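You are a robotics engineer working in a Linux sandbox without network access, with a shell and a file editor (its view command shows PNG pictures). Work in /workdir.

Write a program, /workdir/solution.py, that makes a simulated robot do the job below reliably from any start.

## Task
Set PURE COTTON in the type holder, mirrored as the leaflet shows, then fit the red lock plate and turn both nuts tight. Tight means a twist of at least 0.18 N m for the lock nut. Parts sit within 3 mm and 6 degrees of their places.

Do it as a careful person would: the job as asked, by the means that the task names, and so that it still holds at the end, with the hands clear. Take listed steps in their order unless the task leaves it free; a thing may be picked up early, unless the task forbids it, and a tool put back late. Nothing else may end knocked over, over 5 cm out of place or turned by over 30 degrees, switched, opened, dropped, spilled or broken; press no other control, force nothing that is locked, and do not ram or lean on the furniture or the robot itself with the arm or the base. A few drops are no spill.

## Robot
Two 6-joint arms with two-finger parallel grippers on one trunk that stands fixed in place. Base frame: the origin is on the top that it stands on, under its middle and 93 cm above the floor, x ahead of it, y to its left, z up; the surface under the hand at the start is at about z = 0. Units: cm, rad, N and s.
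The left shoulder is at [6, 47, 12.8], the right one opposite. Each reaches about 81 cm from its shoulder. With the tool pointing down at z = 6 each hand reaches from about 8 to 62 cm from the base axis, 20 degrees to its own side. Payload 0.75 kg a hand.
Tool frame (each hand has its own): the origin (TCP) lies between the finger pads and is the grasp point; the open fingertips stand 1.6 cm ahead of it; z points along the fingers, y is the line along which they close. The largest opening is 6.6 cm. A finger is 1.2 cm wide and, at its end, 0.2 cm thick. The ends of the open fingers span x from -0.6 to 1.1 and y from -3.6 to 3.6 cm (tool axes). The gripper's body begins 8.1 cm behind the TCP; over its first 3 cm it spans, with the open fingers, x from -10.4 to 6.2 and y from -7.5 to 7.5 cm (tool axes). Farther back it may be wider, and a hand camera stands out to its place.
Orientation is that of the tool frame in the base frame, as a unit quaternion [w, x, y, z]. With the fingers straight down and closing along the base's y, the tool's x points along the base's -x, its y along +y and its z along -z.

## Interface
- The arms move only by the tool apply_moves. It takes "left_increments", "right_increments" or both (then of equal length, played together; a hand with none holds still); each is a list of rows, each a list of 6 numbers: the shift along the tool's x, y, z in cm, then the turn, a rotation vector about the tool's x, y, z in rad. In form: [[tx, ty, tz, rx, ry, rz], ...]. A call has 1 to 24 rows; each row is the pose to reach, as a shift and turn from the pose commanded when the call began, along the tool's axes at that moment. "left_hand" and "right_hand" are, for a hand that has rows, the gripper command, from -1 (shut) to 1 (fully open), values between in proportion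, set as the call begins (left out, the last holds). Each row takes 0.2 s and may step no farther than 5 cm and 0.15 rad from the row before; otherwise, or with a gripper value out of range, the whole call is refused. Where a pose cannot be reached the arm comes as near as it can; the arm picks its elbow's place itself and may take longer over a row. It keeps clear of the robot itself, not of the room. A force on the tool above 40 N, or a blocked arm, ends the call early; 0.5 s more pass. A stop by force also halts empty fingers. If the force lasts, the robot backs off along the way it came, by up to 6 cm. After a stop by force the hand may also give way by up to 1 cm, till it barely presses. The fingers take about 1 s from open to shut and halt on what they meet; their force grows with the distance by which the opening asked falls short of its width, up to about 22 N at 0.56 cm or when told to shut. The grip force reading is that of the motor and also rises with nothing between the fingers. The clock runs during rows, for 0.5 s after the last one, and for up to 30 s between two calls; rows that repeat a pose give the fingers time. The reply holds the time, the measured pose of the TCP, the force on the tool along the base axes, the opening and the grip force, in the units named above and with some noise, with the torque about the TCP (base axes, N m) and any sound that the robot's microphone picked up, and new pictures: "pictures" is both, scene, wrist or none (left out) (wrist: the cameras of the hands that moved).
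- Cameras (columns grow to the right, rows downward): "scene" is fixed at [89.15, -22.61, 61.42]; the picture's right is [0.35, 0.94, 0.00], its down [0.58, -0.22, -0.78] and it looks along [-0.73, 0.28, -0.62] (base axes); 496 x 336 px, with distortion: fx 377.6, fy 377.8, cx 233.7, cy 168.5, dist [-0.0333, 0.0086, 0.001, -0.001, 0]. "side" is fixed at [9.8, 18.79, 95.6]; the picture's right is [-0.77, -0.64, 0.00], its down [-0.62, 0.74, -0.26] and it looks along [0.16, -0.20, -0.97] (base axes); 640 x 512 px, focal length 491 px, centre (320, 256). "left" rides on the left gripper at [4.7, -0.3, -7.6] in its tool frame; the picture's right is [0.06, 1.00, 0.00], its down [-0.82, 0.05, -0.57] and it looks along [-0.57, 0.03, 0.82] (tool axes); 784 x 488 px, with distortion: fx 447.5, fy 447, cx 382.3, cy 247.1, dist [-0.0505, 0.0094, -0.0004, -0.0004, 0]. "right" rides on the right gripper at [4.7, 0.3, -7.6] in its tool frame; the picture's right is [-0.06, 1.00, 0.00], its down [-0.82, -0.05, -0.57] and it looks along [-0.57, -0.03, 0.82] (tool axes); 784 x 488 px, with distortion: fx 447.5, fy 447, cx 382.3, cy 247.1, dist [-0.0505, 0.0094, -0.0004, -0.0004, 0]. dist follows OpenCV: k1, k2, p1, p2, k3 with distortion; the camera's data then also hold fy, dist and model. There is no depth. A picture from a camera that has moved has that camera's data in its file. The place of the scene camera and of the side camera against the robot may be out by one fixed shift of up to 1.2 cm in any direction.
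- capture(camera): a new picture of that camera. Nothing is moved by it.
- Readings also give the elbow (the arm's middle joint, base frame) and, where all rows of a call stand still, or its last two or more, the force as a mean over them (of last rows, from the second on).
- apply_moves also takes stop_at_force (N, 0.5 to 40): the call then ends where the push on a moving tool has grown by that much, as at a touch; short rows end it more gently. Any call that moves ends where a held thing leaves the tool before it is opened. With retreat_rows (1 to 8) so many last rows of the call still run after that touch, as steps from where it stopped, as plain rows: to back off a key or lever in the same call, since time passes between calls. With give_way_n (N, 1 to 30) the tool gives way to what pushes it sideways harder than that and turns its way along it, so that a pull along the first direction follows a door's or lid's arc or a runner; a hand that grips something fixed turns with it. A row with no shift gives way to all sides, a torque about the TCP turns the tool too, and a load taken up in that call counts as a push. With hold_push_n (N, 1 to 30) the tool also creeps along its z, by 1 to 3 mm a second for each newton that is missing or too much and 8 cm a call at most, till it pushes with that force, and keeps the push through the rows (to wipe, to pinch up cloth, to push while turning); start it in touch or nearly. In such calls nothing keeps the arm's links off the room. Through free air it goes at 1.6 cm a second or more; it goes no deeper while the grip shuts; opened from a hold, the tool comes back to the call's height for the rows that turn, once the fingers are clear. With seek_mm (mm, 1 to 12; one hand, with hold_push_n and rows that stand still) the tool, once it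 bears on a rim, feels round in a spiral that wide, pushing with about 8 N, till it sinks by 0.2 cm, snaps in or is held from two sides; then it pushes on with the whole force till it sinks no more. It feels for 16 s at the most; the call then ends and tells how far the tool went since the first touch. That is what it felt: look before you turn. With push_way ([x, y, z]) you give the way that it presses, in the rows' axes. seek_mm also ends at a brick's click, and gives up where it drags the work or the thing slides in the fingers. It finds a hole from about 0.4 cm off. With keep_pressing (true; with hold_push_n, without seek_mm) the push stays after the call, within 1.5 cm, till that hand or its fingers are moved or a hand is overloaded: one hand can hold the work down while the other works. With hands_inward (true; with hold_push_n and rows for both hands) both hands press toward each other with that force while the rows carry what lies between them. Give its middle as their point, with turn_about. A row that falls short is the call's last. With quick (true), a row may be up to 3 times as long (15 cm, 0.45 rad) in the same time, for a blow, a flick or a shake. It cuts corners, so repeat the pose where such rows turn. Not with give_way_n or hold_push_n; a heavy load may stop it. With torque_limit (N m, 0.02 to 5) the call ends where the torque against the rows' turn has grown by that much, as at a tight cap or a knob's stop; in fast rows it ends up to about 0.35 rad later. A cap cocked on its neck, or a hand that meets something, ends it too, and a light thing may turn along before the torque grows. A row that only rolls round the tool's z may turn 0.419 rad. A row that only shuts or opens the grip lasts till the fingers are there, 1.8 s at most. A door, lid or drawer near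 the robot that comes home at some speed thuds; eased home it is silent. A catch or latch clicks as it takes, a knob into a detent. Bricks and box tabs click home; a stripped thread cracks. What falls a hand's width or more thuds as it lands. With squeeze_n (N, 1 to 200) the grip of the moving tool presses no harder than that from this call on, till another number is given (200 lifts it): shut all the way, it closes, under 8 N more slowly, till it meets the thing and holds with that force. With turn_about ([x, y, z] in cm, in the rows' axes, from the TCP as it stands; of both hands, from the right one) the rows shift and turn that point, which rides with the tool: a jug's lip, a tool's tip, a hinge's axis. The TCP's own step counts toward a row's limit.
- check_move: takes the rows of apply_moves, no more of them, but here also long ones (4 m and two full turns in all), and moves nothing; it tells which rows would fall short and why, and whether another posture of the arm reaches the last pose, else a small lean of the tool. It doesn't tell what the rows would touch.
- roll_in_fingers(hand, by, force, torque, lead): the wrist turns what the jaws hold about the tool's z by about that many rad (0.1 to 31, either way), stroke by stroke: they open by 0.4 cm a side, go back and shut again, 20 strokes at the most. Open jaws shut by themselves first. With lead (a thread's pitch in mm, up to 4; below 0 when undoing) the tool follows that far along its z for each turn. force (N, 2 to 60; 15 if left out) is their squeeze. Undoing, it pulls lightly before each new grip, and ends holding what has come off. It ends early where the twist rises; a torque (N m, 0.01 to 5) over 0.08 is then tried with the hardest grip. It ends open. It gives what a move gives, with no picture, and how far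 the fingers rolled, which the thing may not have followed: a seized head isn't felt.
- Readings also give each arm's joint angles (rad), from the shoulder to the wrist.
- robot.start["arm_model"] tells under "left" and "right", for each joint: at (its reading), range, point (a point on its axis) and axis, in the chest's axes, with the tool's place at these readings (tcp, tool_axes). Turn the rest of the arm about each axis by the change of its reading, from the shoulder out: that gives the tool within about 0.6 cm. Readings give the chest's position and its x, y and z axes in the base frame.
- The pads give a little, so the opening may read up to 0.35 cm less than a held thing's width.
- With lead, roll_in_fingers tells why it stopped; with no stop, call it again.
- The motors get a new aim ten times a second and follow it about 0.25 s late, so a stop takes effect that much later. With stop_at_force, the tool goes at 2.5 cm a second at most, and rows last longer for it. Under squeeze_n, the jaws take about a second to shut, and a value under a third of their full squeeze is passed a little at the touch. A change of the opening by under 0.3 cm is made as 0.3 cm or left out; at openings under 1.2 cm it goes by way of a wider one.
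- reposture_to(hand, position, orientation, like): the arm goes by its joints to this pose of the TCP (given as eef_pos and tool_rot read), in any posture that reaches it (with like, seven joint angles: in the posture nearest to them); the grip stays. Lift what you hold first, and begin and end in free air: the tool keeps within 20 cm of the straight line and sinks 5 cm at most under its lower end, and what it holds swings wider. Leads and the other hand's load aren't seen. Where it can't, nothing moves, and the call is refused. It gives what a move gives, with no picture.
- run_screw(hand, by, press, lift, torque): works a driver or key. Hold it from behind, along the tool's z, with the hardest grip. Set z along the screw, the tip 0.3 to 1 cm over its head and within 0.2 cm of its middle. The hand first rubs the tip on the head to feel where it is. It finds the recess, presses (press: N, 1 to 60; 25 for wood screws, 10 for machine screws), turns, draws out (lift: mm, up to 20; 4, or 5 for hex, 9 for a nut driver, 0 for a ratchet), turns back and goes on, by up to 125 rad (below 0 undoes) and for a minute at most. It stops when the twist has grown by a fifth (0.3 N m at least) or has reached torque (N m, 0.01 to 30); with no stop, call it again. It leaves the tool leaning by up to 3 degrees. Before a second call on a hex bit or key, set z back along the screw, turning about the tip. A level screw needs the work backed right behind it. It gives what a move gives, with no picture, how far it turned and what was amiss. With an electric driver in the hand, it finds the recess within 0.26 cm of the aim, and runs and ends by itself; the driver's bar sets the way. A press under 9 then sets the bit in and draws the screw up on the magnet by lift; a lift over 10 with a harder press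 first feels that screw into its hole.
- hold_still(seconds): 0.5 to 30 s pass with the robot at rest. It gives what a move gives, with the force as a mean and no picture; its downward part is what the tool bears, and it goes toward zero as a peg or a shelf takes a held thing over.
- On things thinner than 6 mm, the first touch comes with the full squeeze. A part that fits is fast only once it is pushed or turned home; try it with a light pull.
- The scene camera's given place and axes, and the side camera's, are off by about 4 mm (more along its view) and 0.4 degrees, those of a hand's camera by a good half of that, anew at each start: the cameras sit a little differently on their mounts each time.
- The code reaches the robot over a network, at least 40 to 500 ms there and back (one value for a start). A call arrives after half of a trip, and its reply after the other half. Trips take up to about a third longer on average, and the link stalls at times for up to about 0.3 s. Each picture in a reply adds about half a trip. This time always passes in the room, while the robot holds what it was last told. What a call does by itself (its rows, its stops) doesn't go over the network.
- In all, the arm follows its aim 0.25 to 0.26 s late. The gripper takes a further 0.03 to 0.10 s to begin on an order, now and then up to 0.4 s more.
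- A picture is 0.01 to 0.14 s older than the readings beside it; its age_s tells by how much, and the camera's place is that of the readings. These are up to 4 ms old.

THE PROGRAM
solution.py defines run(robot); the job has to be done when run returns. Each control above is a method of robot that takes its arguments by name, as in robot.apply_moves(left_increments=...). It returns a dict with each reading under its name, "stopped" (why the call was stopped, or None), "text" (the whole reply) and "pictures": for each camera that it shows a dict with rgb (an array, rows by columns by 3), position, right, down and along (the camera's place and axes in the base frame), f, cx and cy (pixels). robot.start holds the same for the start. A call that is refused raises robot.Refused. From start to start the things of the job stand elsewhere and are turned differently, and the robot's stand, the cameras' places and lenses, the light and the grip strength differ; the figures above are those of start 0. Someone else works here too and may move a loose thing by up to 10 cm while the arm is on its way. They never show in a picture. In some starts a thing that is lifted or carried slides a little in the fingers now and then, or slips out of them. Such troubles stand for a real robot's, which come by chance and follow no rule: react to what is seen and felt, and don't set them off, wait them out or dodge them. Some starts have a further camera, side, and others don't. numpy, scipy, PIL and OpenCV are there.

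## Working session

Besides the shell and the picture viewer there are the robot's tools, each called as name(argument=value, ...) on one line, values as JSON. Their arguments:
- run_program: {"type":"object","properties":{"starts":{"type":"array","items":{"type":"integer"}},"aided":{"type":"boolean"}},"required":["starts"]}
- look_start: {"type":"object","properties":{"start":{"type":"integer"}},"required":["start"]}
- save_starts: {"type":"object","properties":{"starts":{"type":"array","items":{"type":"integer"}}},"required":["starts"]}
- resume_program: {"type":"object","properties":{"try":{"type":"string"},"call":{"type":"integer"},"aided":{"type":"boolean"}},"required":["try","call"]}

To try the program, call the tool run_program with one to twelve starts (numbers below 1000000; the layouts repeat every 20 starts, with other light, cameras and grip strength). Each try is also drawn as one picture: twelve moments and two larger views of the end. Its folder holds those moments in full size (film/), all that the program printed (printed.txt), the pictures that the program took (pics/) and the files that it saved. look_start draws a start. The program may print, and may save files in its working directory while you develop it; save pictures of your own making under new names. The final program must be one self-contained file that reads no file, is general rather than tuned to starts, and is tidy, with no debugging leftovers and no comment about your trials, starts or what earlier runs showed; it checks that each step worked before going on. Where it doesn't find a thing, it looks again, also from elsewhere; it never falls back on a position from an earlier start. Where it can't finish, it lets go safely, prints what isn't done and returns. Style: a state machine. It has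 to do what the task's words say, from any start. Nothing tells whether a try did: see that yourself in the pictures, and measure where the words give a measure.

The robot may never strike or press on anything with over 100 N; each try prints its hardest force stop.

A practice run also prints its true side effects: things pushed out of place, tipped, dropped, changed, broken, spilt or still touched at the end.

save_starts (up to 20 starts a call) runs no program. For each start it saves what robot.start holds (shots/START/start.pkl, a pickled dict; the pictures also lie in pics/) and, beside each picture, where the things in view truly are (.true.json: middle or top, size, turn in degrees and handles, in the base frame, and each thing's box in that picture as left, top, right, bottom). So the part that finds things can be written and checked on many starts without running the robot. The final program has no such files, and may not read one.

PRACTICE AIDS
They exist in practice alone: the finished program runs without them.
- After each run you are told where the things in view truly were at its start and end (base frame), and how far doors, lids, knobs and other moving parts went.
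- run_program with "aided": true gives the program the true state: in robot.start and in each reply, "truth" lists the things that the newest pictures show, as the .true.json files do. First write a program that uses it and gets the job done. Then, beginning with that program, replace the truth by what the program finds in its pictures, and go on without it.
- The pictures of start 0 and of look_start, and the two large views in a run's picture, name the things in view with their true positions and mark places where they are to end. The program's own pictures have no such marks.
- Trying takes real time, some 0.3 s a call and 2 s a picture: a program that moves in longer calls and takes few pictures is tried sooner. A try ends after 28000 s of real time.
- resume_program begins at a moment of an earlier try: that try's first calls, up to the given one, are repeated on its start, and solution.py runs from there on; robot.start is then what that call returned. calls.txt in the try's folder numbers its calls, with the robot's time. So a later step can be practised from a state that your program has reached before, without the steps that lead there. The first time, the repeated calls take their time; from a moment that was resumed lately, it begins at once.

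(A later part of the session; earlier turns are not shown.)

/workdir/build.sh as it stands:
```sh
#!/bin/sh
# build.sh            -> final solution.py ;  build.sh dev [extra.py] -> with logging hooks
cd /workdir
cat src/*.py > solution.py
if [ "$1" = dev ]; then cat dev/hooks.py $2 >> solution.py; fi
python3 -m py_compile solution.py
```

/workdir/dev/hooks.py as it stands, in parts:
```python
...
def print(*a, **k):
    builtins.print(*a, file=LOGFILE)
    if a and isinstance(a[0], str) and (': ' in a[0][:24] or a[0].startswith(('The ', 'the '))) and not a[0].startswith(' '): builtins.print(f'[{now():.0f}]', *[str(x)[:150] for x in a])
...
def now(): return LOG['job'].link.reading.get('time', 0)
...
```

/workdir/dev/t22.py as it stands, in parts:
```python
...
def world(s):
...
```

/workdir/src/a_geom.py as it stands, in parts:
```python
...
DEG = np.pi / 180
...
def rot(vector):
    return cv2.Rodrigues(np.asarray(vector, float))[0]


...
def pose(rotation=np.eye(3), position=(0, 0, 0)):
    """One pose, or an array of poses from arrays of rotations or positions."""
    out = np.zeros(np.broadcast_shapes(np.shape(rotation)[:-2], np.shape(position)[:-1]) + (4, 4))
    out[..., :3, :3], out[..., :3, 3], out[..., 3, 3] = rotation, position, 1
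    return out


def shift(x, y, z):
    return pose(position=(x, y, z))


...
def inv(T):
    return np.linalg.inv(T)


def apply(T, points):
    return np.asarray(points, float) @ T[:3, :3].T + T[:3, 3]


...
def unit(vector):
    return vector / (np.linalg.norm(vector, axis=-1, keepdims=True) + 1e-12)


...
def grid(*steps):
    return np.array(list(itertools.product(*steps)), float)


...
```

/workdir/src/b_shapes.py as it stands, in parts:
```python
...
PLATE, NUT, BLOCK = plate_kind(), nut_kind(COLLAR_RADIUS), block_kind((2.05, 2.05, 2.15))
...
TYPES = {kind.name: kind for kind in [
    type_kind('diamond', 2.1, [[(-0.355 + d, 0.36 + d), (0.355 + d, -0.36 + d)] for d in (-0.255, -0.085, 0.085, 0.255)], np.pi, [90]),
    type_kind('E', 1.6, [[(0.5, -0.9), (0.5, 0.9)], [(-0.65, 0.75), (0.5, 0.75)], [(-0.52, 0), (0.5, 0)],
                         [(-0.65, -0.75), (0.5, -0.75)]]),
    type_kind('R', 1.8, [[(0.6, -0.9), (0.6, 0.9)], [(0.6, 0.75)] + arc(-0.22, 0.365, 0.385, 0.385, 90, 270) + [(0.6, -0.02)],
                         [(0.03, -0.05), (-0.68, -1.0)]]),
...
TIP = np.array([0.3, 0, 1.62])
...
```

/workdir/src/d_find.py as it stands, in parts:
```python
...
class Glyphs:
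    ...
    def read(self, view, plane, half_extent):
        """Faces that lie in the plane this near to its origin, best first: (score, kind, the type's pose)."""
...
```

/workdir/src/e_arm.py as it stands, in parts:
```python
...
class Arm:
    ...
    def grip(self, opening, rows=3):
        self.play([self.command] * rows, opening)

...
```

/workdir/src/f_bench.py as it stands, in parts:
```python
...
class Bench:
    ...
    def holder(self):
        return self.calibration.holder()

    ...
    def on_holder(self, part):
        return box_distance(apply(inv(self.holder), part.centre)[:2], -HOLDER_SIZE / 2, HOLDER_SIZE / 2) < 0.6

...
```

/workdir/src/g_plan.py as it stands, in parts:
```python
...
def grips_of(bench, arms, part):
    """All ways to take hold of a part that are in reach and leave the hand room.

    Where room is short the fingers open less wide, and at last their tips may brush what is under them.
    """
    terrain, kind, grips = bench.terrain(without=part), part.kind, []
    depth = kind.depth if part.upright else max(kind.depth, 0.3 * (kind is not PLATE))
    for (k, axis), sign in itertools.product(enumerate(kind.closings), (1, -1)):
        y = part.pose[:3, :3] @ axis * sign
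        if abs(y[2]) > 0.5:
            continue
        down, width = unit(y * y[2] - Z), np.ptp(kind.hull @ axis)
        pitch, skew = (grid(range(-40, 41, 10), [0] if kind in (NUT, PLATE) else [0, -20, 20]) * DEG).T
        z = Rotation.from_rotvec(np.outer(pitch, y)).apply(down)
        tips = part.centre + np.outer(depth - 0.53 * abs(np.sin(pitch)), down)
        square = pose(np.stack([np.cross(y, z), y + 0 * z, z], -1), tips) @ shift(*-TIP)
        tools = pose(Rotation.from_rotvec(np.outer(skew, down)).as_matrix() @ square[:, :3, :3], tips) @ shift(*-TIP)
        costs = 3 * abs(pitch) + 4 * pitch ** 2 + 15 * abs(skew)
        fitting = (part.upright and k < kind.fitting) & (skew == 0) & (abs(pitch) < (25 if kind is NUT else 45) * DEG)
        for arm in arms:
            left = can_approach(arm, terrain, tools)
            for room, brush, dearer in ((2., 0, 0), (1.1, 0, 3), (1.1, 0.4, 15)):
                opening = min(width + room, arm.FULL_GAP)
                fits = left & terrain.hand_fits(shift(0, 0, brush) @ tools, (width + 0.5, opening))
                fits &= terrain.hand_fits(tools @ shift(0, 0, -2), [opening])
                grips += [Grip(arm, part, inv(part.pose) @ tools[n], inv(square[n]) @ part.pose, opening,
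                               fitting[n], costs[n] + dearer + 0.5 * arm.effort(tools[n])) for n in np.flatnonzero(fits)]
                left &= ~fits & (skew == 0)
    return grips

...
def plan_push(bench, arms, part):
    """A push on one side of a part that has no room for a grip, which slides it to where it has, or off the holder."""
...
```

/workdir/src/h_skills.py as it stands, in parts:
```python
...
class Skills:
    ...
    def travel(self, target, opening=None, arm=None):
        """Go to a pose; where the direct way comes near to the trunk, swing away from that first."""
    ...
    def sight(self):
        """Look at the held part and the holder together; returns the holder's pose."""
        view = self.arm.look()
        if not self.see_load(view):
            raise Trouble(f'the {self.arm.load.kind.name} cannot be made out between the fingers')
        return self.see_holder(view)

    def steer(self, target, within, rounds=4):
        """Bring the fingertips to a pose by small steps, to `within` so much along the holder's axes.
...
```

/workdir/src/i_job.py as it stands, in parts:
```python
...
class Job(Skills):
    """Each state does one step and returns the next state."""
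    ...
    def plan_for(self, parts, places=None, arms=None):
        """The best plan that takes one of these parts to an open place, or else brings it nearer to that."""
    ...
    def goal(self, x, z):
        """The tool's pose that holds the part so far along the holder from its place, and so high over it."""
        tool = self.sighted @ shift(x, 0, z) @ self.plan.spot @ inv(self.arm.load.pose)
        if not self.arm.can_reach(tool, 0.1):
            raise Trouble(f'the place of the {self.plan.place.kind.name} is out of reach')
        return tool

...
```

```bash
cd /workdir; sed -n 290,540p src/i_job.py; cat dev/hooks.py
```

```text
            self.checked = False
        part.pose = self.plan.spot
        self.bench.add(part)
        arm.lift(tool[:3, :3] @ APPROACH[:3, 3] - 0.5 * unit(way))
        arm.grip(arm.FULL_GAP)
        self.bench.observe(arm.look())
        return self.choose

    def put_aside(self):
        """Put the part down on the mat, and see how it has come to rest."""
        arm, bench, plan = self.arm, self.bench, self.plan
        tool = plan.spot @ inv(plan.grip.hold)
        self.travel(shift(0, 0, 3.5) @ tool)
        self.see_load(arm.look())
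        tool[2, 3] += MAT_TOP + 0.03 - apply(tool, arm.load.hull)[:, 2].min()
        if self.steer(shift(0, 0, 0.8) @ tool, 0.4, 2)[2] > 0.9:
            bench.foreign.append(Part(arm.load.kind, plan.spot, sure=False))
            raise Trouble('something is in the way')
        self.steer(tool, (0.4, 0.4, 0.15), 3)
        part = Part(arm.load.kind, laid_down(arm.carried))
        self.let_go(min(plan.grip.opening + 0.6, arm.FULL_GAP), tool[:3, :3] @ APPROACH[:3, 3])
        bench.add(part)
        if not part.upright:
            bench.doubt(part)
        bench.observe(arm.look())
        return self.choose

    # Setting a part

    def goal(self, x, z):
        """The tool's pose that holds the part so far along the holder from its place, and so high over it."""
        tool = self.sighted @ shift(x, 0, z) @ self.plan.spot @ inv(self.arm.load.pose)
        if not self.arm.can_reach(tool, 0.1):
            raise Trouble(f'the place of the {self.plan.place.kind.name} is out of reach')
        return tool

    def height(self):
        """How high the held part is over its place."""
        return (inv(self.sighted) @ self.arm.carried.pose - self.plan.spot)[2, 3]

    def set_part(self):
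        """Bring the part over its place, a type a little aside of it, and aim by what the camera sees."""
        place, self.sighted = self.plan.place, self.bench.holder
        aside = self.ASIDE * (place.kind not in (PLATE, NUT))
        self.travel(self.goal(aside, place.entry + 3))
        self.sighted = self.sight()
        self.steer(self.goal(aside, place.entry + 1.1), (0.2, 0.2, 0.4), 2)
        self.sighted = self.sight()
        return self.slide_in if aside else self.thread_on

    def slide_in(self):
        """Lower the type between the rails and slide it up to the row."""
        name = self.plan.place.kind.name
        if not self.enter(self.ASIDE, (0.2, 0.06, 0.25), 4):
            raise Trouble(f'the {name} does not go between the rails')
        self.steer(self.goal(self.ASIDE, 0.22), (0.4, 0.2, 0.2), 2)
        self.steer(self.goal(-0.05, 0.22), (0.09, 0.2, 0.3), 3)
        if not self.sink(-0.05):
            raise Trouble(f'the {name} has not gone in')
        return self.release

    def thread_on(self):
        """Lower the plate or a nut onto the studs; where it comes to rest on their tips, feel for the way."""
        place = self.plan.place
        if not (self.enter(0, (0.07, 0.06, 0.25), 2) and self.sink(0)):
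            self.arm.feel()
            self.sighted = self.sight()
            if self.height() > place.inside or not self.sink(0):
                raise Trouble(f'the {place.kind.name} does not go on')
        return self.release

    def enter(self, x, within, tries):
        """Lower the part to where it is guided; returns whether it got there."""
        entry = self.plan.place.entry
        self.steer(self.goal(x, entry + 0.3), within, 5)
        for _ in range(tries):
            self.arm.nudge(self.goal(x, max(entry - 0.5, self.height() - 0.9)), 0.4)
            if self.height() < entry - 0.25:
                return True
            self.steer(self.goal(x, self.height()), within, 2)
        return self.height() < entry - 0.25

    def sink(self, x):
        """Lower the part to where it is let go; returns whether the arm and a picture both say that it is in."""
        place = self.plan.place
        self.steer(self.goal(x, place.depth), (0.12, 0.2, 0.2), 2)
        reached = self.height()
        self.sighted = self.sight()
        return max(reached, self.height()) < place.inside

    def release(self):
        """Let the part go in its place, and see that it sits there."""
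        place = self.plan.place
        self.let_go(self.arm.gap + (0.5 if place.kind is PLATE else 1.6), Z * 4.5)
        place.filled, place.spot, self.checked = True, self.plan.spot, place.kind is NUT
        self.arm.grip(self.arm.FULL_GAP)
        view = self.arm.look()
        self.verify(view, self.see_holder(view), place)
        return self.choose

    def verify(self, view, holder, place, share=1.):
        """See that a part sits in its place, within a share of the tolerance; if two pictures deny it, it is loose again."""
        for again in (False, True):
            if again:
                point = apply(holder @ place.spot, place.kind.middle)
                view = self.look_at(point, 16, yaw_of(holder) - np.sign(place.spot[1, 3]) * np.pi / 2, 35 * DEG, earlier=[view])
                holder = self.see_holder(view)
            body, off = self.see_place(view, holder, place)
            if body.score > 0.45 and (abs(off) < share * place.tolerance).all():
                return
        print(f'the {place.kind.name} does not sit in its place')
        self.bench.unfill(place, Part(place.kind, body.pose, body.score > 0.6))

    def check_holder(self):
        """Look over everything that has been set, most strictly just before the plate goes on."""
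        bench = self.bench
        share = 0.75 if any(place.kind is PLATE for place in bench.open_places()) else 1.
        for x in (-3, 3):
            point = apply(bench.holder, (x, 0, 3))
            view = self.look_at(point, 21, self.bearing_of(point), 10 * DEG)
            holder = self.see_holder(view)
            for place in bench.places:
                in_sight = view.sees(view.project(apply(holder @ place.spot, place.kind.hull))).mean() > 0.8
                if place.filled and in_sight and (place.spot[0, 3] < 0) == (x < 0):
                    self.verify(view, holder, place, share)
        self.checked = True
        return self.choose

    # Turning a nut

    def reach_nut(self):
        """Bring the open fingers down beside the nut, with the wrist wound back."""
        foot = (self.bench.holder @ self.nut.spot)[:3, 3] + Z * 0.5
        cost, tools, arm = min(((*self.over_nut(arm, foot), arm) for arm in self.arms), key=lambda o: o[0] + 0.01 * (o[2] is not self.arm))
        if tools is None:
            raise Trouble('the nut is out of reach')
        self.use(arm)
        self.stroke = arm.hand_of * arm.joints_for(tools[[0, -1]])[:, 5]
        self.travel(tools[0] @ shift(0, 0, -3.5), self.NUT_OPENING)
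        self.centre_on_nut(1.9, 0.3)
        return self.start_thread

    def centre_on_nut(self, height, within):
        """Bring the tips of the open fingers round the nut, so high over the plate."""
        view = self.arm.look()
        seat = self.see_holder(view) @ self.nut.spot
        body = max((fitted(view, NUT, seat @ shift(0, 0, z), (0.3, 0.3, 0.15, 0.02, 0.02, 0), (9, 5, 3, 2)) for z in (0, 0.3, 0.6)),
                   key=lambda body: body.score)
        if body.score < 0.45 or norm((body.pose - seat)[:2, 3]) > 0.6:
            self.checked = False
            if not self.may(('miss', self.nut), 1):
                self.bench.unfill(self.nut, Part(NUT, body.pose, sure=False))
            raise Trouble('the nut is not on its stud')
        target = pose(self.arm.tool[:3, :3], (*body.pose[:2, 3], seat[2, 3] + height)) @ shift(0, 0, -TIP[2])
        within = np.array([within, within, 0.22])
        if (abs(self.steer(target, within, 5)) > within + 0.3).any():
            raise Trouble('the fingers do not come round the nut')

    def grip_nut(self, roll):
        """Wind the open hand to a roll, centre it on the nut and shut."""
        arm = self.arm
        arm.roll(roll - arm.rolled, 0.4)
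        self.centre_on_nut(0.6, 0.1)
        arm.grip(0, rows=4)
        if not 2.05 < arm.gap < 2.65:
            raise Trouble('the nut was not gripped')

    def start_thread(self):
        """The first stroke bears down a little, or the arm's wandering could lift the nut off its stud."""
        return self.run_nut_down(press=1.1)

    def run_nut_down(self, press=0.):
        """One long stroke, which ends early where the nut meets the plate."""
        arm = self.arm
        if not self.may(('stroke', self.nut), 30):
            return None
        self.grip_nut(self.stroke[0])
        if press:
            arm.aim_higher(-press)
        stopped = arm.roll(self.stroke[1] - self.stroke[0], 0.27, torque_limit=0.08)
        seated = stopped or arm.twist > self.TIGHT
        if press and not stopped:
            arm.aim_higher(press)
        arm.grip(self.NUT_OPENING)
        return self.tighten_nut if seated else self.run_nut_down

    def tighten_nut(self):
        """Short strokes till the nut withstands the twist. How well the pads hold changes from grip to grip."""
        arm, twists = self.arm, []
        roll = np.clip(arm.rolled - 0.4, self.stroke[0], self.stroke[1] - 0.9)
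        while len(twists) < 6 and max(twists, default=0) < self.TIGHT + 0.06:
            self.grip_nut(roll + 0.15 * (len(twists) % 3))
            arm.roll(0.41, 0.41)
            twists.append(arm.twist)
            arm.grip(self.NUT_OPENING)
            if len(twists) > 1 and max(twists) < 0.13:
                return self.run_nut_down
        self.nut.tight, self.checked = max(twists) > self.TIGHT, False
        if not self.nut.tight and self.may(('tighten', self.nut), 3):
            return self.tighten_nut
        arm.lift(Z * 5)
        return self.choose if self.nut.tight else None

    # Hitches and the end

    def recover(self):
        """Get the hand free. A part that has left the fingers is looked for again."""
        arm = self.arm
        lost = arm.load
        arm.load = None
        arm.grip(None)
        if lost and arm.gap > 1.2:
            arm.load = lost
        else:
            arm.grip(min(max(arm.gap, 2.2) + 1.5, arm.FULL_GAP))
        if self.bench.terrain().headroom(arm.tool, arm.gap, arm.load) < 3 and self.may(('lift', self.tries['step']), 2):
            arm.lift(Z * 4.5)
        return self.begin_survey if lost and not arm.load else self.choose

    def finish(self):
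        """Put down what is still held, take the hands away and tell what is not done."""
        for step in (self.put_down, lambda: self.park(self.arm)):
            try:
                step()
            except self.hitches as trouble:
                print(f'finish: {trouble}')
        undone = [f'the {p.kind.name} is not ' + ('tight' if p.filled else 'in its place')
                  for p in self.bench.places if not p.filled or p.kind is NUT and not p.tight]
        print('Not done: ' + '; '.join(undone) + '.' if undone else 'The type is set, the plate is fitted and both nuts are tight.')

    def put_down(self):
        arm = self.arm
        if arm.load:
            self.plan = plan_put(self.bench, self.arms, [self.plan.grip], anyhow=True)
            if self.plan:
                self.put_aside()
        elif self.bench.terrain().headroom(arm.tool, arm.gap) < 2:
            self.let_go(max(arm.gap, self.NUT_OPENING), Z * 5)


def run(robot):
    Job(robot).run()


# ===== dev hooks =====
import pickle, time, traceback, builtins
LOGFILE = open('log.txt', 'w', buffering=1)
def print(*a, **k):
    builtins.print(*a, file=LOGFILE)
    if a and isinstance(a[0], str) and (': ' in a[0][:24] or a[0].startswith(('The ', 'the '))) and not a[0].startswith(' '): builtins.print(f'[{now():.0f}]', *[str(x)[:150] for x in a])
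np.set_printoptions(precision=2, suppress=True, linewidth=200)
LOG = {'views': [], 'job': None, 'truth': None, 'state': ''}
def tw(T): return pose_to_twist(T) * [1, 1, 1, 57.3, 57.3, 57.3]
def now(): return LOG['job'].link.reading.get('time', 0)
def hook(cls, name, after=None, before=None):
    f = getattr(cls, name) if cls else globals()[name]
    def g(*a, **k):
        if before: before(*a, **k)
        r = f(*a, **k)
        if after: after(r, *a, **k)
        return r
    g.__name__ = name
    if cls: setattr(cls, name, g)
    else: globals()[name] = g
def desc(p): return f"{p.kind.name if p.sure else '?' + p.kind.name}@{p.centre}y{yaw_of(p.pose) / DEG:.0f}t{tilt_of(p.pose) / DEG:.0f}"
def _look(v, arm):
    j = LOG['job']; v.index = len(LOG['views'])
    LOG['views'].append(dict(jpg=cv2.imencode('.webp', v.rgb, [cv2.IMWRITE_WEBP_QUALITY, 97])[1], K=v.K, pose=v.pose, clear=np.packbits(v.clear), side=arm.side, gap=arm.gap, tool=arm.tool, mount=arm.mount(),
        q=arm.angles, state=LOG['state'], time=now(), load=arm.load and (arm.load.kind.name, arm.load.pose.copy()), mat=j.bench.mat, holder=j.bench.holder,
        cal=(j.calibration.mean.copy(), j.calibration.covariance.copy()), truth=LOG['truth'], places=[(p.kind.name, p.spot.copy(), p.filled) for p in j.bench.places], parts=[(p.kind.name, p.pose.copy(), p.sure) for p in j.bench.parts]))
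    print(f'   look #{v.index} {arm.side} t={now():.0f}')
hook(Arm, 'look', _look)
def _match(r, s, view, by_ends=False):
    H = r.holder; LOG['views'][view.index]['seen_holder'] = H
    t = next((t for t in LOG['truth'] or [] if 'holder' in t['name']), None)
    print(f'      holder {r.score:.2f} off {tw(inv(s.calibration.holder()) @ H)} at {H[:2, 3]} {yaw_of(H) / DEG:.1f}', f"true {t['centre'][:2]} {t['yaw']}" if t else '')
hook(Skills, 'match_holder', _match)
def _place(r, s, view, holder, place): print(f'      place {place.kind.name} {r[0].score:.2f} n{r[0].count} off {r[1] * [1, 1, 1, 57.3, 57.3, 57.3]}')
hook(Skills, 'see_place', _place)
def _nudge(r, a, target, *x, **k):
    H = LOG['job'].bench.holder[:3, :3]
    print(f'         nudge miss {H.T @ (apply(a.tool, TIP) - apply(target, TIP))} {"trim" * bool(norm((target - LOG["before"])[:3] @ (0, 0, -a.kinematics.hand, 1)) < 1e-4)} F {np.round(H.T @ a.read("contact_force"))} t={now():.0f}')
hook(Arm, 'nudge', _nudge, lambda a, *x, **k: LOG.update(before=a.tool))
hook(Skills, 'steer', lambda r, s, t, w, *x: print(f'        steer {r}'))
hook(Arm, 'roll', lambda r, a, by, *x, **k: print(f'         roll {by:.2f} -> {r and r[:17]} q5 {a.joints[5]:.2f} twist {a.twist:.2f} gap {a.gap} z {a.tool[2, 3]:.2f} t={now():.0f}'))
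hook(Arm, 'grip', lambda r, a, o, *x, **k: o == 0 and print(f'         shut gap {a.gap} gf {a.read("grip_force")}'))
hook(Bench, 'confirm', lambda r, b, v, e: print('      confirm', r and desc(r)))
hook(None, 'searched', lambda r, v, p, *a: print(f'      searched {r.score:.2f} n{r.count} moved {tw(inv(p.pose) @ r.pose)}'))
LOG['moves'] = []
def _play(r, a, poses, opening=None, **k):
    LOG['moves'].append(dict(side=a.side, state=LOG['state'], t=now(), rows=a.kinematics.inverse(np.array(poses))[0], cmd=a.joints, q=a.angles, raw=a.read('joint angles') if f'{a.side}_joint angles' in a.link.reading else None, F=a.read('contact_force'), load=bool(a.load), stopped=r))
hook(Arm, 'play', _play)
def _capture(f):
    def g(**k):
        r = f(**k); LOG['truth'] = r.get('truth'); return r
    return g
class Spy:
    def __init__(s, r): s.r = r; s.capture = _capture(r.capture)
    def __getattr__(s, n): return getattr(s.r, n)
def _load(b, s, view):
    LOG['views'][view.index]['seen_load'] = s.arm.load.pose.copy()
    print(f'      load {b} vs plan', s.plan.grip.hold is not None and tw(inv(s.plan.grip.hold) @ s.arm.load.pose), f'gap {s.arm.gap}')
hook(Skills, 'see_load', _load)
def _call(r, s, name, **k):
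    extra = [l for l in r['text'].split('\n') if not l.startswith(('left_', 'right_', 'chest', 'time', 'taken')) and 'joints allow' not in l and 'torque grew' not in l]
    if extra: print('      reply:', extra)
hook(Link, 'call', _call)
hook(None, 'read_block', lambda r, *a: print('      read_block', desc(r[0]), r[0].kind.size, r[0].pose[:3, 2], r[1]))
hook(None, 'identify', lambda r, *a: print(f'      identify {r[0]:.2f}', r[1] and desc(r[1])))
hook(Job, 'sink', lambda r, s, x: print(f'      sink {r} height {s.height():.2f}'))
hook(Arm, 'feel', lambda r, a: print('      FELT', now(), a.link.reading['stopped']))
def _state(name):
    def before(s, **k):
        LOG['state'] = name
        if name != 'choose': print(f'{name} t={now():.0f} cpu={time.process_time() - LOG["cpu"]:.0f} {s.arm.side}')
        if name in ('approach',): p = s.plan; print(f'   {p.grip.arm.side} {desc(p.grip.part)} -> {"place" if p.place else "aside " + str(p.spot[:3, 3]) + " tilt %.0f" % (tilt_of(p.spot) / DEG)} tooltilt {angle_between((p.grip.part.pose @ p.grip.tool)[:3, 2], -Z) / DEG:.0f} open {p.grip.opening:.1f} cost {p.cost:.1f}')
        if name == 'inspect': print('  ', desc(s.doubtful))
    def after(r, s, **k):
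        if name == 'survey' and s.unseen is None: print('   mat', s.bench.mat[:2, 3], yaw_of(s.bench.mat) / DEG, 'parts', len(s.bench.parts)); [print('     ', desc(p)) for p in s.bench.parts]
    hook(Job, name, after, before)
for n in ('find_holder', 'calibrate', 'survey', 'choose', 'inspect', 'approach', 'go_down', 'push', 'pick', 'put_aside', 'set_part', 'slide_in', 'thread_on', 'release', 'check_holder', 'reach_nut', 'run_nut_down', 'tighten_nut', 'recover', 'finish', 'choose_for_load', 'begin_survey'):
    if hasattr(Job, n): _state(n)
def run(robot):
    LOG['cpu'] = time.process_time()
    LOG['job'] = job = Job(Spy(robot))
    try: job.run()
    except Exception: print('ERROR: ' + traceback.format_exc()[-140:]); print(' ' + traceback.format_exc())
    finally: pickle.dump(LOG['views'], open('views.pkl', 'wb')); pickle.dump(LOG['moves'], open('moves.pkl', 'wb'))
```

```bash
cd /workdir; ./build.sh && echo OK; cat dev/t79.py; echo ------; cat dev/t82.py; echo -----; cat dev/misaim2.py; echo ----; cat dev/notypes.py; echo ---; cat dev/lib.py | head -60; nproc
```

```text
OK
import sys
from t22 import *
from multiprocessing import Pool
# plans on true layouts with measuring errors
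def chain(j,p,place):
    b=j.bench; txt=''
    for step in range(5):
        g=grips_of(b,j.arms,p); plan=plan_fit(b,g,place)
        if plan: return txt+'ok'
        plan=plan_put(b,j.arms,g)
        if not plan:
            plan=plan_push(b,j.arms,p)
            if not plan: return txt+f'FAIL({len(g)})'
            txt+='p'; p.pose=plan.spot; continue
        txt+='m'
        p.pose=plan.spot; levelled(p,.7); p.pose[2,3]+=MAT_TOP-p.hull[:,2].min()
    return txt+'LOOP'
def one(s):
    res={}; rng=np.random.default_rng(s)
    for n in range(int(sys.argv[1])):
        j=world(s); b=j.bench
        b.mat=b.mat@flat_pose(*rng.normal(0,.3,2),0,rng.normal(0,.7)*DEG)
        j.calibration.mean[:24]=rng.normal(0,1,24)*np.r_[Calibration.PER_ARM,Calibration.PER_ARM]*.7
        for k,place in enumerate(b.places):
            p=next(p for p in b.parts if p.kind is place.kind); c=p.centre.copy(); key=f'{k}{p.kind.name[:2]}({c[0]:.0f},{c[1]:.0f})'
            lying=not p.upright
            p.pose=pose(rot(rng.normal(0,1,3)*DEG*(lying,lying,1)),c+rng.normal(0,1,3)*(.3,.3,.2 if lying else .12))@shift(*-c)@p.pose
            if lying: levelled(p)
            res.setdefault(key,[]).append(chain(j,p,place))
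            b.parts.remove(p); place.filled=True
    return s,{k:dict(collections.Counter(v)) for k,v in res.items() if set(v)!={'ok'}}
if __name__=='__main__':
    with Pool(2) as P:
        for s,r in P.imap(one,[int(a) for a in sys.argv[2:]] or range(20)): print(s,r,flush=True)
------
import sys
from t79 import *
# random placements of one part, the others out of the way
def rnd(n):
    rng=np.random.default_rng(n); s=n%20; j=world(s); b=j.bench
    what=('plate','nut','type','lying')[n//20%4]
    k={'plate':12,'nut':13+rng.integers(2)}.get(what,rng.integers(12)); place=b.places[k]; kind=place.kind
    for pl in b.places[:k]: pl.filled=True
    for _ in range(1000):
        yaw=rng.uniform(-np.pi,np.pi); R=rot(Z*yaw)
        if what=='lying':
            o=rng.uniform(-1,1,2)*(MAT_SIZE/2+3); c=apply(b.mat,(*o,0))
            if not 1.7<beyond_mat(b.mat,c)<3 or (o[1]>23 and o[0]>4): continue
            R=R@rot([X,Y][rng.integers(2)]*rng.choice([-1,1])*np.pi/2)
        else:
            o=rng.uniform(-1,1,2)*(MAT_SIZE/2-(3.5 if what=='plate' else .5)); c=apply(b.mat,(*o,0))
        p=Part(kind,pose(R,c)@shift(*-kind.middle)); p.pose[2,3]+=MAT_TOP*(what!='lying')-p.hull[:,2].min()
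        if box_distance(apply(inv(b.holder),p.hull)[:,:2],-HOLDER_SIZE/2,HOLDER_SIZE/2).min()>1.5 and box_distance(apply(inv(b.holder),c)[:2],-HOLDER_SIZE/2,HOLDER_SIZE/2)>2.5: break
    b.parts=[p]
    return n,what,o.round(1),round(yaw/DEG),c[:2].round(),chain(j,p,place)
if __name__=='__main__':
    C=collections.Counter()
    with Pool(2) as P:
        for r in P.imap(rnd,range(int(sys.argv[1]),int(sys.argv[2]))):
            C[r[1],r[-1]]+=1
            if not r[-1].endswith('ok'): print(*r,flush=True)
    print(sorted(C.items()))
-----
_lp = list_places
def list_places():
    P = _lp()[-3:]; P[0].after = []; return P[:1]
_sight = Skills.sight
RNG = np.random.default_rng()
def _s(self):
    H = _sight(self); k = self.tries['pick']; self.tries['sight', k] += 1
    if self.tries['sight', k] == 2:
        a = RNG.uniform(0, 7); o = RNG.uniform(0.18, 0.3) * np.array([np.cos(a), np.sin(a), 0]) + Z * 0.4; print('      MISAIM', o)
        return H @ shift(*o)
    if self.tries['sight', k] in (3, 4): return H @ shift(0, 0, 0.35)
    return H
Skills.sight = _s
----
_lp = list_places
def list_places():
    P = _lp()[-3:]; P[0].after = []; return P
---
import glob,pickle,sys,time
exec(''.join(open(f).read() for f in sorted(glob.glob('/workdir/src/*.py'))))
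np.set_printoptions(precision=2,suppress=True,linewidth=170)
def load(s): return pickle.load(open(f'/workdir/shots/{s}/start.pkl','rb'))
def views(run):
    L=pickle.load(open(f'/workdir/runs/{run}/log.pkl','rb'))
    for tag,c,r in L:
        for h,p in r.get('pictures',{}).items():
            v=View(p); v.tag=tag; v.cmd=c; v.r=r; v.h=h; yield v
def draw(v,cam,bodies,im=None,col=(0,0,255),sc=1):
    if im is None: im=cv2.resize(v.rgb[:,:,::-1],None,fx=sc,fy=sc,interpolation=cv2.INTER_CUBIC)
    for b in bodies:
        for p in visible_edges(v,cam,b,bodies)[1]:
            p=(p+.5)*sc-.5; cv2.circle(im,(int(p[0]*16),int(p[1]*16)),16,col,-1,cv2.LINE_AA,4)
    return im
def sheet(ims,cols,out='a',sc=1):
    ims=[cv2.resize(i,None,fx=sc,fy=sc,interpolation=cv2.INTER_AREA) for i in ims]
    H=max(i.shape[0] for i in ims);W=max(i.shape[1] for i in ims)
    ims=[cv2.copyMakeBorder(i,0,H-i.shape[0],0,W-i.shape[1],0) for i in ims]
    while len(ims)%cols: ims.append(ims[0]*0)
    cv2.imwrite(f'/workdir/view/{out}.png',np.vstack([np.hstack(ims[i:i+cols]) for i in range(0,len(ims),cols)]))
def label(im,t,at=(4,14)):
    im=np.ascontiguousarray(im); cv2.putText(im,str(t),at,0,.5,(0,255,255),1); return im
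2
```

```bash
cd /workdir/dev; cat t22.py; cat > t90.py <<'EOF'
import sys
from t79 import *
# strays on the holder: can they be gripped or pushed off?
def stray_cases():
    # plate stranded on the studs: low edge toward the types / away
    yield 'plate 32 toward', PLATE, pose(rot(-Y*32*DEG),(5.8,0,2.8))@shift(*-PLATE.middle), 12
    yield 'plate flat on tips', PLATE, pose(np.eye(3),(6.4,0.4,3.55))@shift(*-PLATE.middle), 12
    yield 'plate on types', PLATE, pose(rot(Z*.4),(-1,0.4,3.75))@shift(*-PLATE.middle), 12
    yield 'plate rolled', PLATE, pose(rot(X*14*DEG),(6.3,0.2,2.5))@shift(*-PLATE.middle), 12
    yield 'nut on types', NUT, pose(np.eye(3),(0,2,3.95))@shift(*-NUT.middle), 13
    yield 'nut on plate', NUT, pose(np.eye(3),(5.5,0,2.55))@shift(*-NUT.middle), 13
    k=TYPES['T']
    yield 'type on rail', k, pose(rot(Z*.5),(0,0,1.9+1.15))@shift(*-k.middle), 8
    yield 'type lying in row', k, pose(rot(Y*np.pi/2),(-1,-2.25,1+.85))@shift(*-k.middle), 8
    yield 'type tilted in row', k, pose(rot(X*.4),(-2.5,-2.0,2.5))@shift(*-k.middle), 8
    yield 'type on types', k, pose(rot(Z*.3),(-3,2.0,3.3+1.15))@shift(*-k.middle), 8
def one(s):
    out={}
    for name,kind,T,n in stray_cases():
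        j=world(s); b=j.bench
        for pl in b.places[:n]:
            pl.filled=True; b.parts.remove(next(p for p in b.parts if p.kind is pl.kind))
        p=next(p for p in b.parts if p.kind is kind); p.pose=b.holder@T
        t=time.time()
        g=grips_of(b,j.arms,p)
        plan=j.plan_for([p]); r='fit' if plan and plan.place else 'put' if plan else None
        if not plan:
            plan=plan_push(b,j.arms,p)
            r='push'+str((apply(inv(b.holder),apply(plan.spot,kind.middle))-apply(inv(b.holder),p.centre)).round(0)[:2]) if plan else 'FAIL'
        out[name]=f'{len(g)}:{r}'
    return s,out
if __name__=='__main__':
    with Pool(2) as P:
        for s,r in P.imap(one,[int(a) for a in sys.argv[1:]] or range(20)): print(s,list(r.values()),flush=True)
EOF
timeout 550 python3 t90.py
```

```text
from exp import *
# offline planner test on true layouts
def world(s):
    st=load(s); robot=type('R',(),{'start':st,'Refused':OSError}); j=Job(robot); T=truth(s)
    m=find_mat([View(p) for p in st['pictures'].values()]); m=shift(32.3,-4.3,0) if m[0,3]<35 else shift(37.5,.5,0)
    j.bench=b=Bench(m,j.calibration); h=T[0]; j.calibration.put_holder(flat_pose(*h['centre'][:2],0,h['yaw']*DEG),.1); b.holder_known=True
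    for t in T[1:]:
        k=kind(t['name']); c=np.array(t['centre']); R=rot(Z*t['yaw']*DEG)
        if t['tilt']>3:
            out=unit(np.array([beyond_mat(m,c+d*.1)-beyond_mat(m,c) for d in(X,Y)]+[0]))
            opts=[R@rot(ax*sg*t['tilt']*DEG) for ax in(X,Y) for sg in(1,-1)]; R=max(opts,key=lambda r:r[:,2]@out)
        else: c[2]=MAT_TOP+k.middle[2]
        b.parts.append(Part(k,pose(R,c)@shift(*-k.middle)))
    return j
if __name__=='__main__':
  for s in range(20):
    j=world(s); b=j.bench; out=[]; t0=time.time()
    for place in b.places:
        p=next(p for p in b.parts if p.kind is place.kind); txt=p.kind.name[:1] if p.kind not in(NUT,PLATE) else p.kind.name[5:]
        for step in range(4):
            g=grips_of(b,j.arms,p); plan=plan_fit(b,g,place)
            if plan: txt+=f":{plan.grip.arm.side[0]}{angle_between((p.pose@plan.grip.tool)[:3,2],-Z)/DEG:.0f}"; break
            plan=plan_put(b,j.arms,g)
            if not plan: txt+=f':FAIL({len(g)})'; break
            txt+=f":put{plan.grip.arm.side[0]}{angle_between((p.pose@plan.grip.tool)[:3,2],-Z)/DEG:.0f}/{angle_between((plan.spot@inv(plan.grip.hold))[:3,2],-Z)/DEG:.0f}"
            p.pose=plan.spot; levelled(p,.7); p.pose[2,3]+=MAT_TOP-p.hull[:,2].min()
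        b.parts.remove(p); place.filled=True; out.append(txt)
    print(s,'%.0fs'%(time.time()-t0),' '.join(out))
0 ['0:push[0. 9.]', '32:fit', '16:fit', '10:put', '223:fit', '175:fit', '51:fit', '26:put', '0:FAIL', '134:fit']
1 ['0:push[0. 9.]', '20:fit', '28:fit', '14:put', '179:fit', '131:fit', '65:fit', '26:put', '0:FAIL', '119:fit']
2 ['0:FAIL', '25:fit', '32:fit', '3:put', '245:fit', '128:fit', '68:fit', '32:put', '0:FAIL', '172:fit']
3 ['0:push[0. 9.]', '24:fit', '14:fit', '6:put', '182:fit', '125:fit', '46:fit', '21:put', '0:FAIL', '123:fit']
4 ['0:push[0. 9.]', '20:fit', '28:fit', '14:put', '179:fit', '131:fit', '65:fit', '26:put', '0:FAIL', '119:fit']
5 ['0:push[ 0. -9.]', '20:fit', '32:fit', '9:put', '206:fit', '134:fit', '74:fit', '30:put', '0:FAIL', '142:fit']
6 ['0:FAIL', '16:fit', '11:fit', '6:put', '134:fit', '92:fit', '41:fit', '22:put', '0:FAIL', '86:fit']
7 ['0:push[ 0. -9.]', '20:fit', '32:fit', '9:put', '206:fit', '134:fit', '74:fit', '30:put', '0:FAIL', '142:fit']
8 ['0:push[0. 9.]', '20:fit', '32:fit', '9:put', '206:fit', '134:fit', '75:fit', '30:put', '0:FAIL', '142:fit']
9 ['0:push[0. 9.]', '20:fit', '28:fit', '14:put', '179:fit', '131:fit', '65:fit', '26:put', '0:FAIL', '119:fit']
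10 ['0:push[ 0. -9.]', '20:fit', '32:fit', '9:put', '206:fit', '134:fit', '74:fit', '30:put', '0:FAIL', '142:fit']
11 ['0:FAIL', '22:fit', '30:fit', '14:put', '226:fit', '129:fit', '68:fit', '32:put', '0:FAIL', '144:fit']
12 ['0:push[0. 9.]', '20:fit', '28:fit', '14:put', '179:fit', '131:fit', '65:fit', '26:put', '0:FAIL', '119:fit']
13 ['0:push[ 0. -9.]', '13:fit', '23:fit', '1:put', '234:fit', '164:fit', '60:fit', '20:put', '0:FAIL', '164:fit']
14 ['0:push[ 0. -9.]', '14:fit', '24:fit', '4:put', '228:fit', '133:fit', '68:fit', '16:put', '0:FAIL', '159:fit']
15 ['0:push[-0. -9.]', '18:fit', '32:fit', '1:put', '207:fit', '151:fit', '63:fit', '31:put', '0:FAIL', '151:fit']
16 ['0:push[0. 9.]', '20:fit', '28:fit', '14:put', '179:fit', '131:fit', '65:fit', '26:put', '0:FAIL', '119:fit']
17 ['0:push[0. 9.]', '25:fit', '32:fit', '12:put', '242:fit', '169:fit', '62:fit', '30:put', '0:FAIL', '157:fit']
18 ['0:FAIL', '19:fit', '20:fit', '2:put', '199:fit', '128:fit', '37:fit', '20:put', '0:FAIL', '119:fit']
19 ['0:push[ 0. -9.]', '20:fit', '32:fit', '9:put', '206:fit', '134:fit', '74:fit', '30:put', '0:FAIL', '142:fit']
```

```bash
cd /workdir; python3 - <<'EOF'
import re
p='src/g_plan.py'; s=open(p).read()
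old=s[s.index('    Where room is short the fingers open less wide'):s.index('        for arm in arms:\n            left = can_approach')]
new='''    Where room is short the fingers open less wide, and at last their tips may brush what is under them.
    A part that has fallen onto the holder may be taken higher up.
    """
    terrain, kind, grips = bench.terrain(without=part), part.kind, []
    depth = kind.depth if part.upright else max(kind.depth, 0.3 * (kind is not PLATE))
    skews, rises = [0] if kind in (NUT, PLATE) else [0, -20, 20], [0, 0.25] if bench.on_holder(part) else [0]
    pitch, skew, rise = (grid(range(-40, 41, 10), skews, rises) * (DEG, DEG, kind.size[2])).T
    for (k, axis), sign in itertools.product(enumerate(kind.closings), (1, -1)):
        y = part.pose[:3, :3] @ axis * sign
        if abs(y[2]) > 0.5:
            continue
        down, width = unit(y * y[2] - Z), np.ptp(kind.hull @ axis)
        z = Rotation.from_rotvec(np.outer(pitch, y)).apply(down)
        tips = part.centre + np.outer(depth - rise - 0.53 * abs(np.sin(pitch)), down)
        square = pose(np.stack([np.cross(y, z), y + 0 * z, z], -1), tips) @ shift(*-TIP)
        tools = pose(Rotation.from_rotvec(np.outer(skew, down)).as_matrix() @ square[:, :3, :3], tips) @ shift(*-TIP)
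        costs = 3 * abs(pitch) + 4 * pitch ** 2 + 15 * abs(skew) + 10 * (rise > 0)
        fitting = (part.upright and k < kind.fitting) & (skew == 0) & (rise == 0) & (abs(pitch) < (25 if kind is NUT else 45) * DEG)
'''
s=s.replace(old,new); open(p,'w').write(s)
EOF
cat > dev/drop.py <<'EOF'
RNG = np.random.default_rng()
_set = Job.set_part
def set_part(self):
    place = self.plan.place; k = place.kind
    chance, most = (0.9, 2) if k is PLATE else (0.5, 1) if k is NUT else (0.2, 2)
    key = 'drop', k if k in (PLATE, NUT) else None
    if self.tries[key] < most and RNG.random() < chance:
        self.tries[key] += 1
        self.sighted = self.bench.holder
        aside = self.ASIDE * (k not in (PLATE, NUT))
        self.travel(self.goal(aside, place.entry + 3))
        self.sighted = self.sight()
        near = RNG.random() < 0.5
        o = np.r_[RNG.normal(0, 0.3 if near else 2, 2), 0]
        self.sighted = self.sighted @ shift(*o)
        h = place.entry + (RNG.uniform(0.5, 1.2) if near else RNG.uniform(2, 4))
        self.steer(self.goal(aside, h), 0.3, 2)
        print('      DROP', k.name, o, round(h, 1), now())
        self.arm.grip(self.arm.gap + 0.8); self.arm.grip(0, 6)
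        print('      DROP did not happen')
    return _set(self)
Job.set_part = set_part
EOF
./build.sh dev dev/drop.py && cd dev && timeout 550 python3 t90.py 0 2 6 13; cat lg.sh; cat summ.py | head -30; cat judge.py
```

```text
0 ['0:push[0. 9.]', '64:fit', '32:fit', '34:put', '447:fit', '403:fit', '195:fit', '120:put', '17:put', '268:fit']
2 ['0:FAIL', '49:fit', '64:fit', '9:put', '489:fit', '340:fit', '231:fit', '136:put', '21:put', '343:fit']
6 ['0:FAIL', '32:fit', '22:fit', '19:put', '268:fit', '229:fit', '136:fit', '101:put', '19:put', '171:fit']
13 ['0:push[ 0. -9.]', '26:fit', '46:fit', '4:put', '468:fit', '365:fit', '213:fit', '133:put', '20:put', '327:fit']
#!/bin/sh
# lg.sh RUN from to  -> log lines between these times
awk -v a=$2 -v b=$3 '{ if (match($0,/t=[0-9]+/)) t=substr($0,RSTART+2,RLENGTH-2)+0; if (t>=a && t<=b) print }' /workdir/runs/$1/log.txt
import json,glob,pickle
for s in range(20):
    d=pickle.load(open(f'shots/{s}/start.pkl','rb'))
    print('== start',s,list(d['pictures']),d['left_eef_pos'],d['right_eef_pos'], d['chest position'])
    t=json.load(open(f'shots/{s}/pics/000_scene.true.json'))
    for th in t['things']:
        print('   ',th['name'].ljust(15),th['centre'],th['size'],th['yaw'],th['tilt'],th['foot_top_z'],{k:v for k,v in th.items() if k not in('name','centre','size','yaw','tilt','foot_top_z','box')})
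import re,sys,glob,pickle,numpy as np
# judge.py RUNPREFIX : hitches and last verify lines
for r in sorted(glob.glob('/workdir/runs/'+sys.argv[1]+'*')):
    try: L=open(r+'/log.txt').read().split('\n')
    except OSError: continue
    tw=[l.split()[7] for l in L if 'roll 0.41' in l]
    print(r.split('/')[-1],'stops',sum(bool(re.search(r'roll [345]\..*stopped',l)) for l in L),'twists',' '.join(tw))
    print('    ',{k:sum(l.startswith(k+' t=') for l in L) for k in('pick','put_aside','inspect','begin_survey','push','recover')},[l for l in L if 'reply' in l][:4])
```

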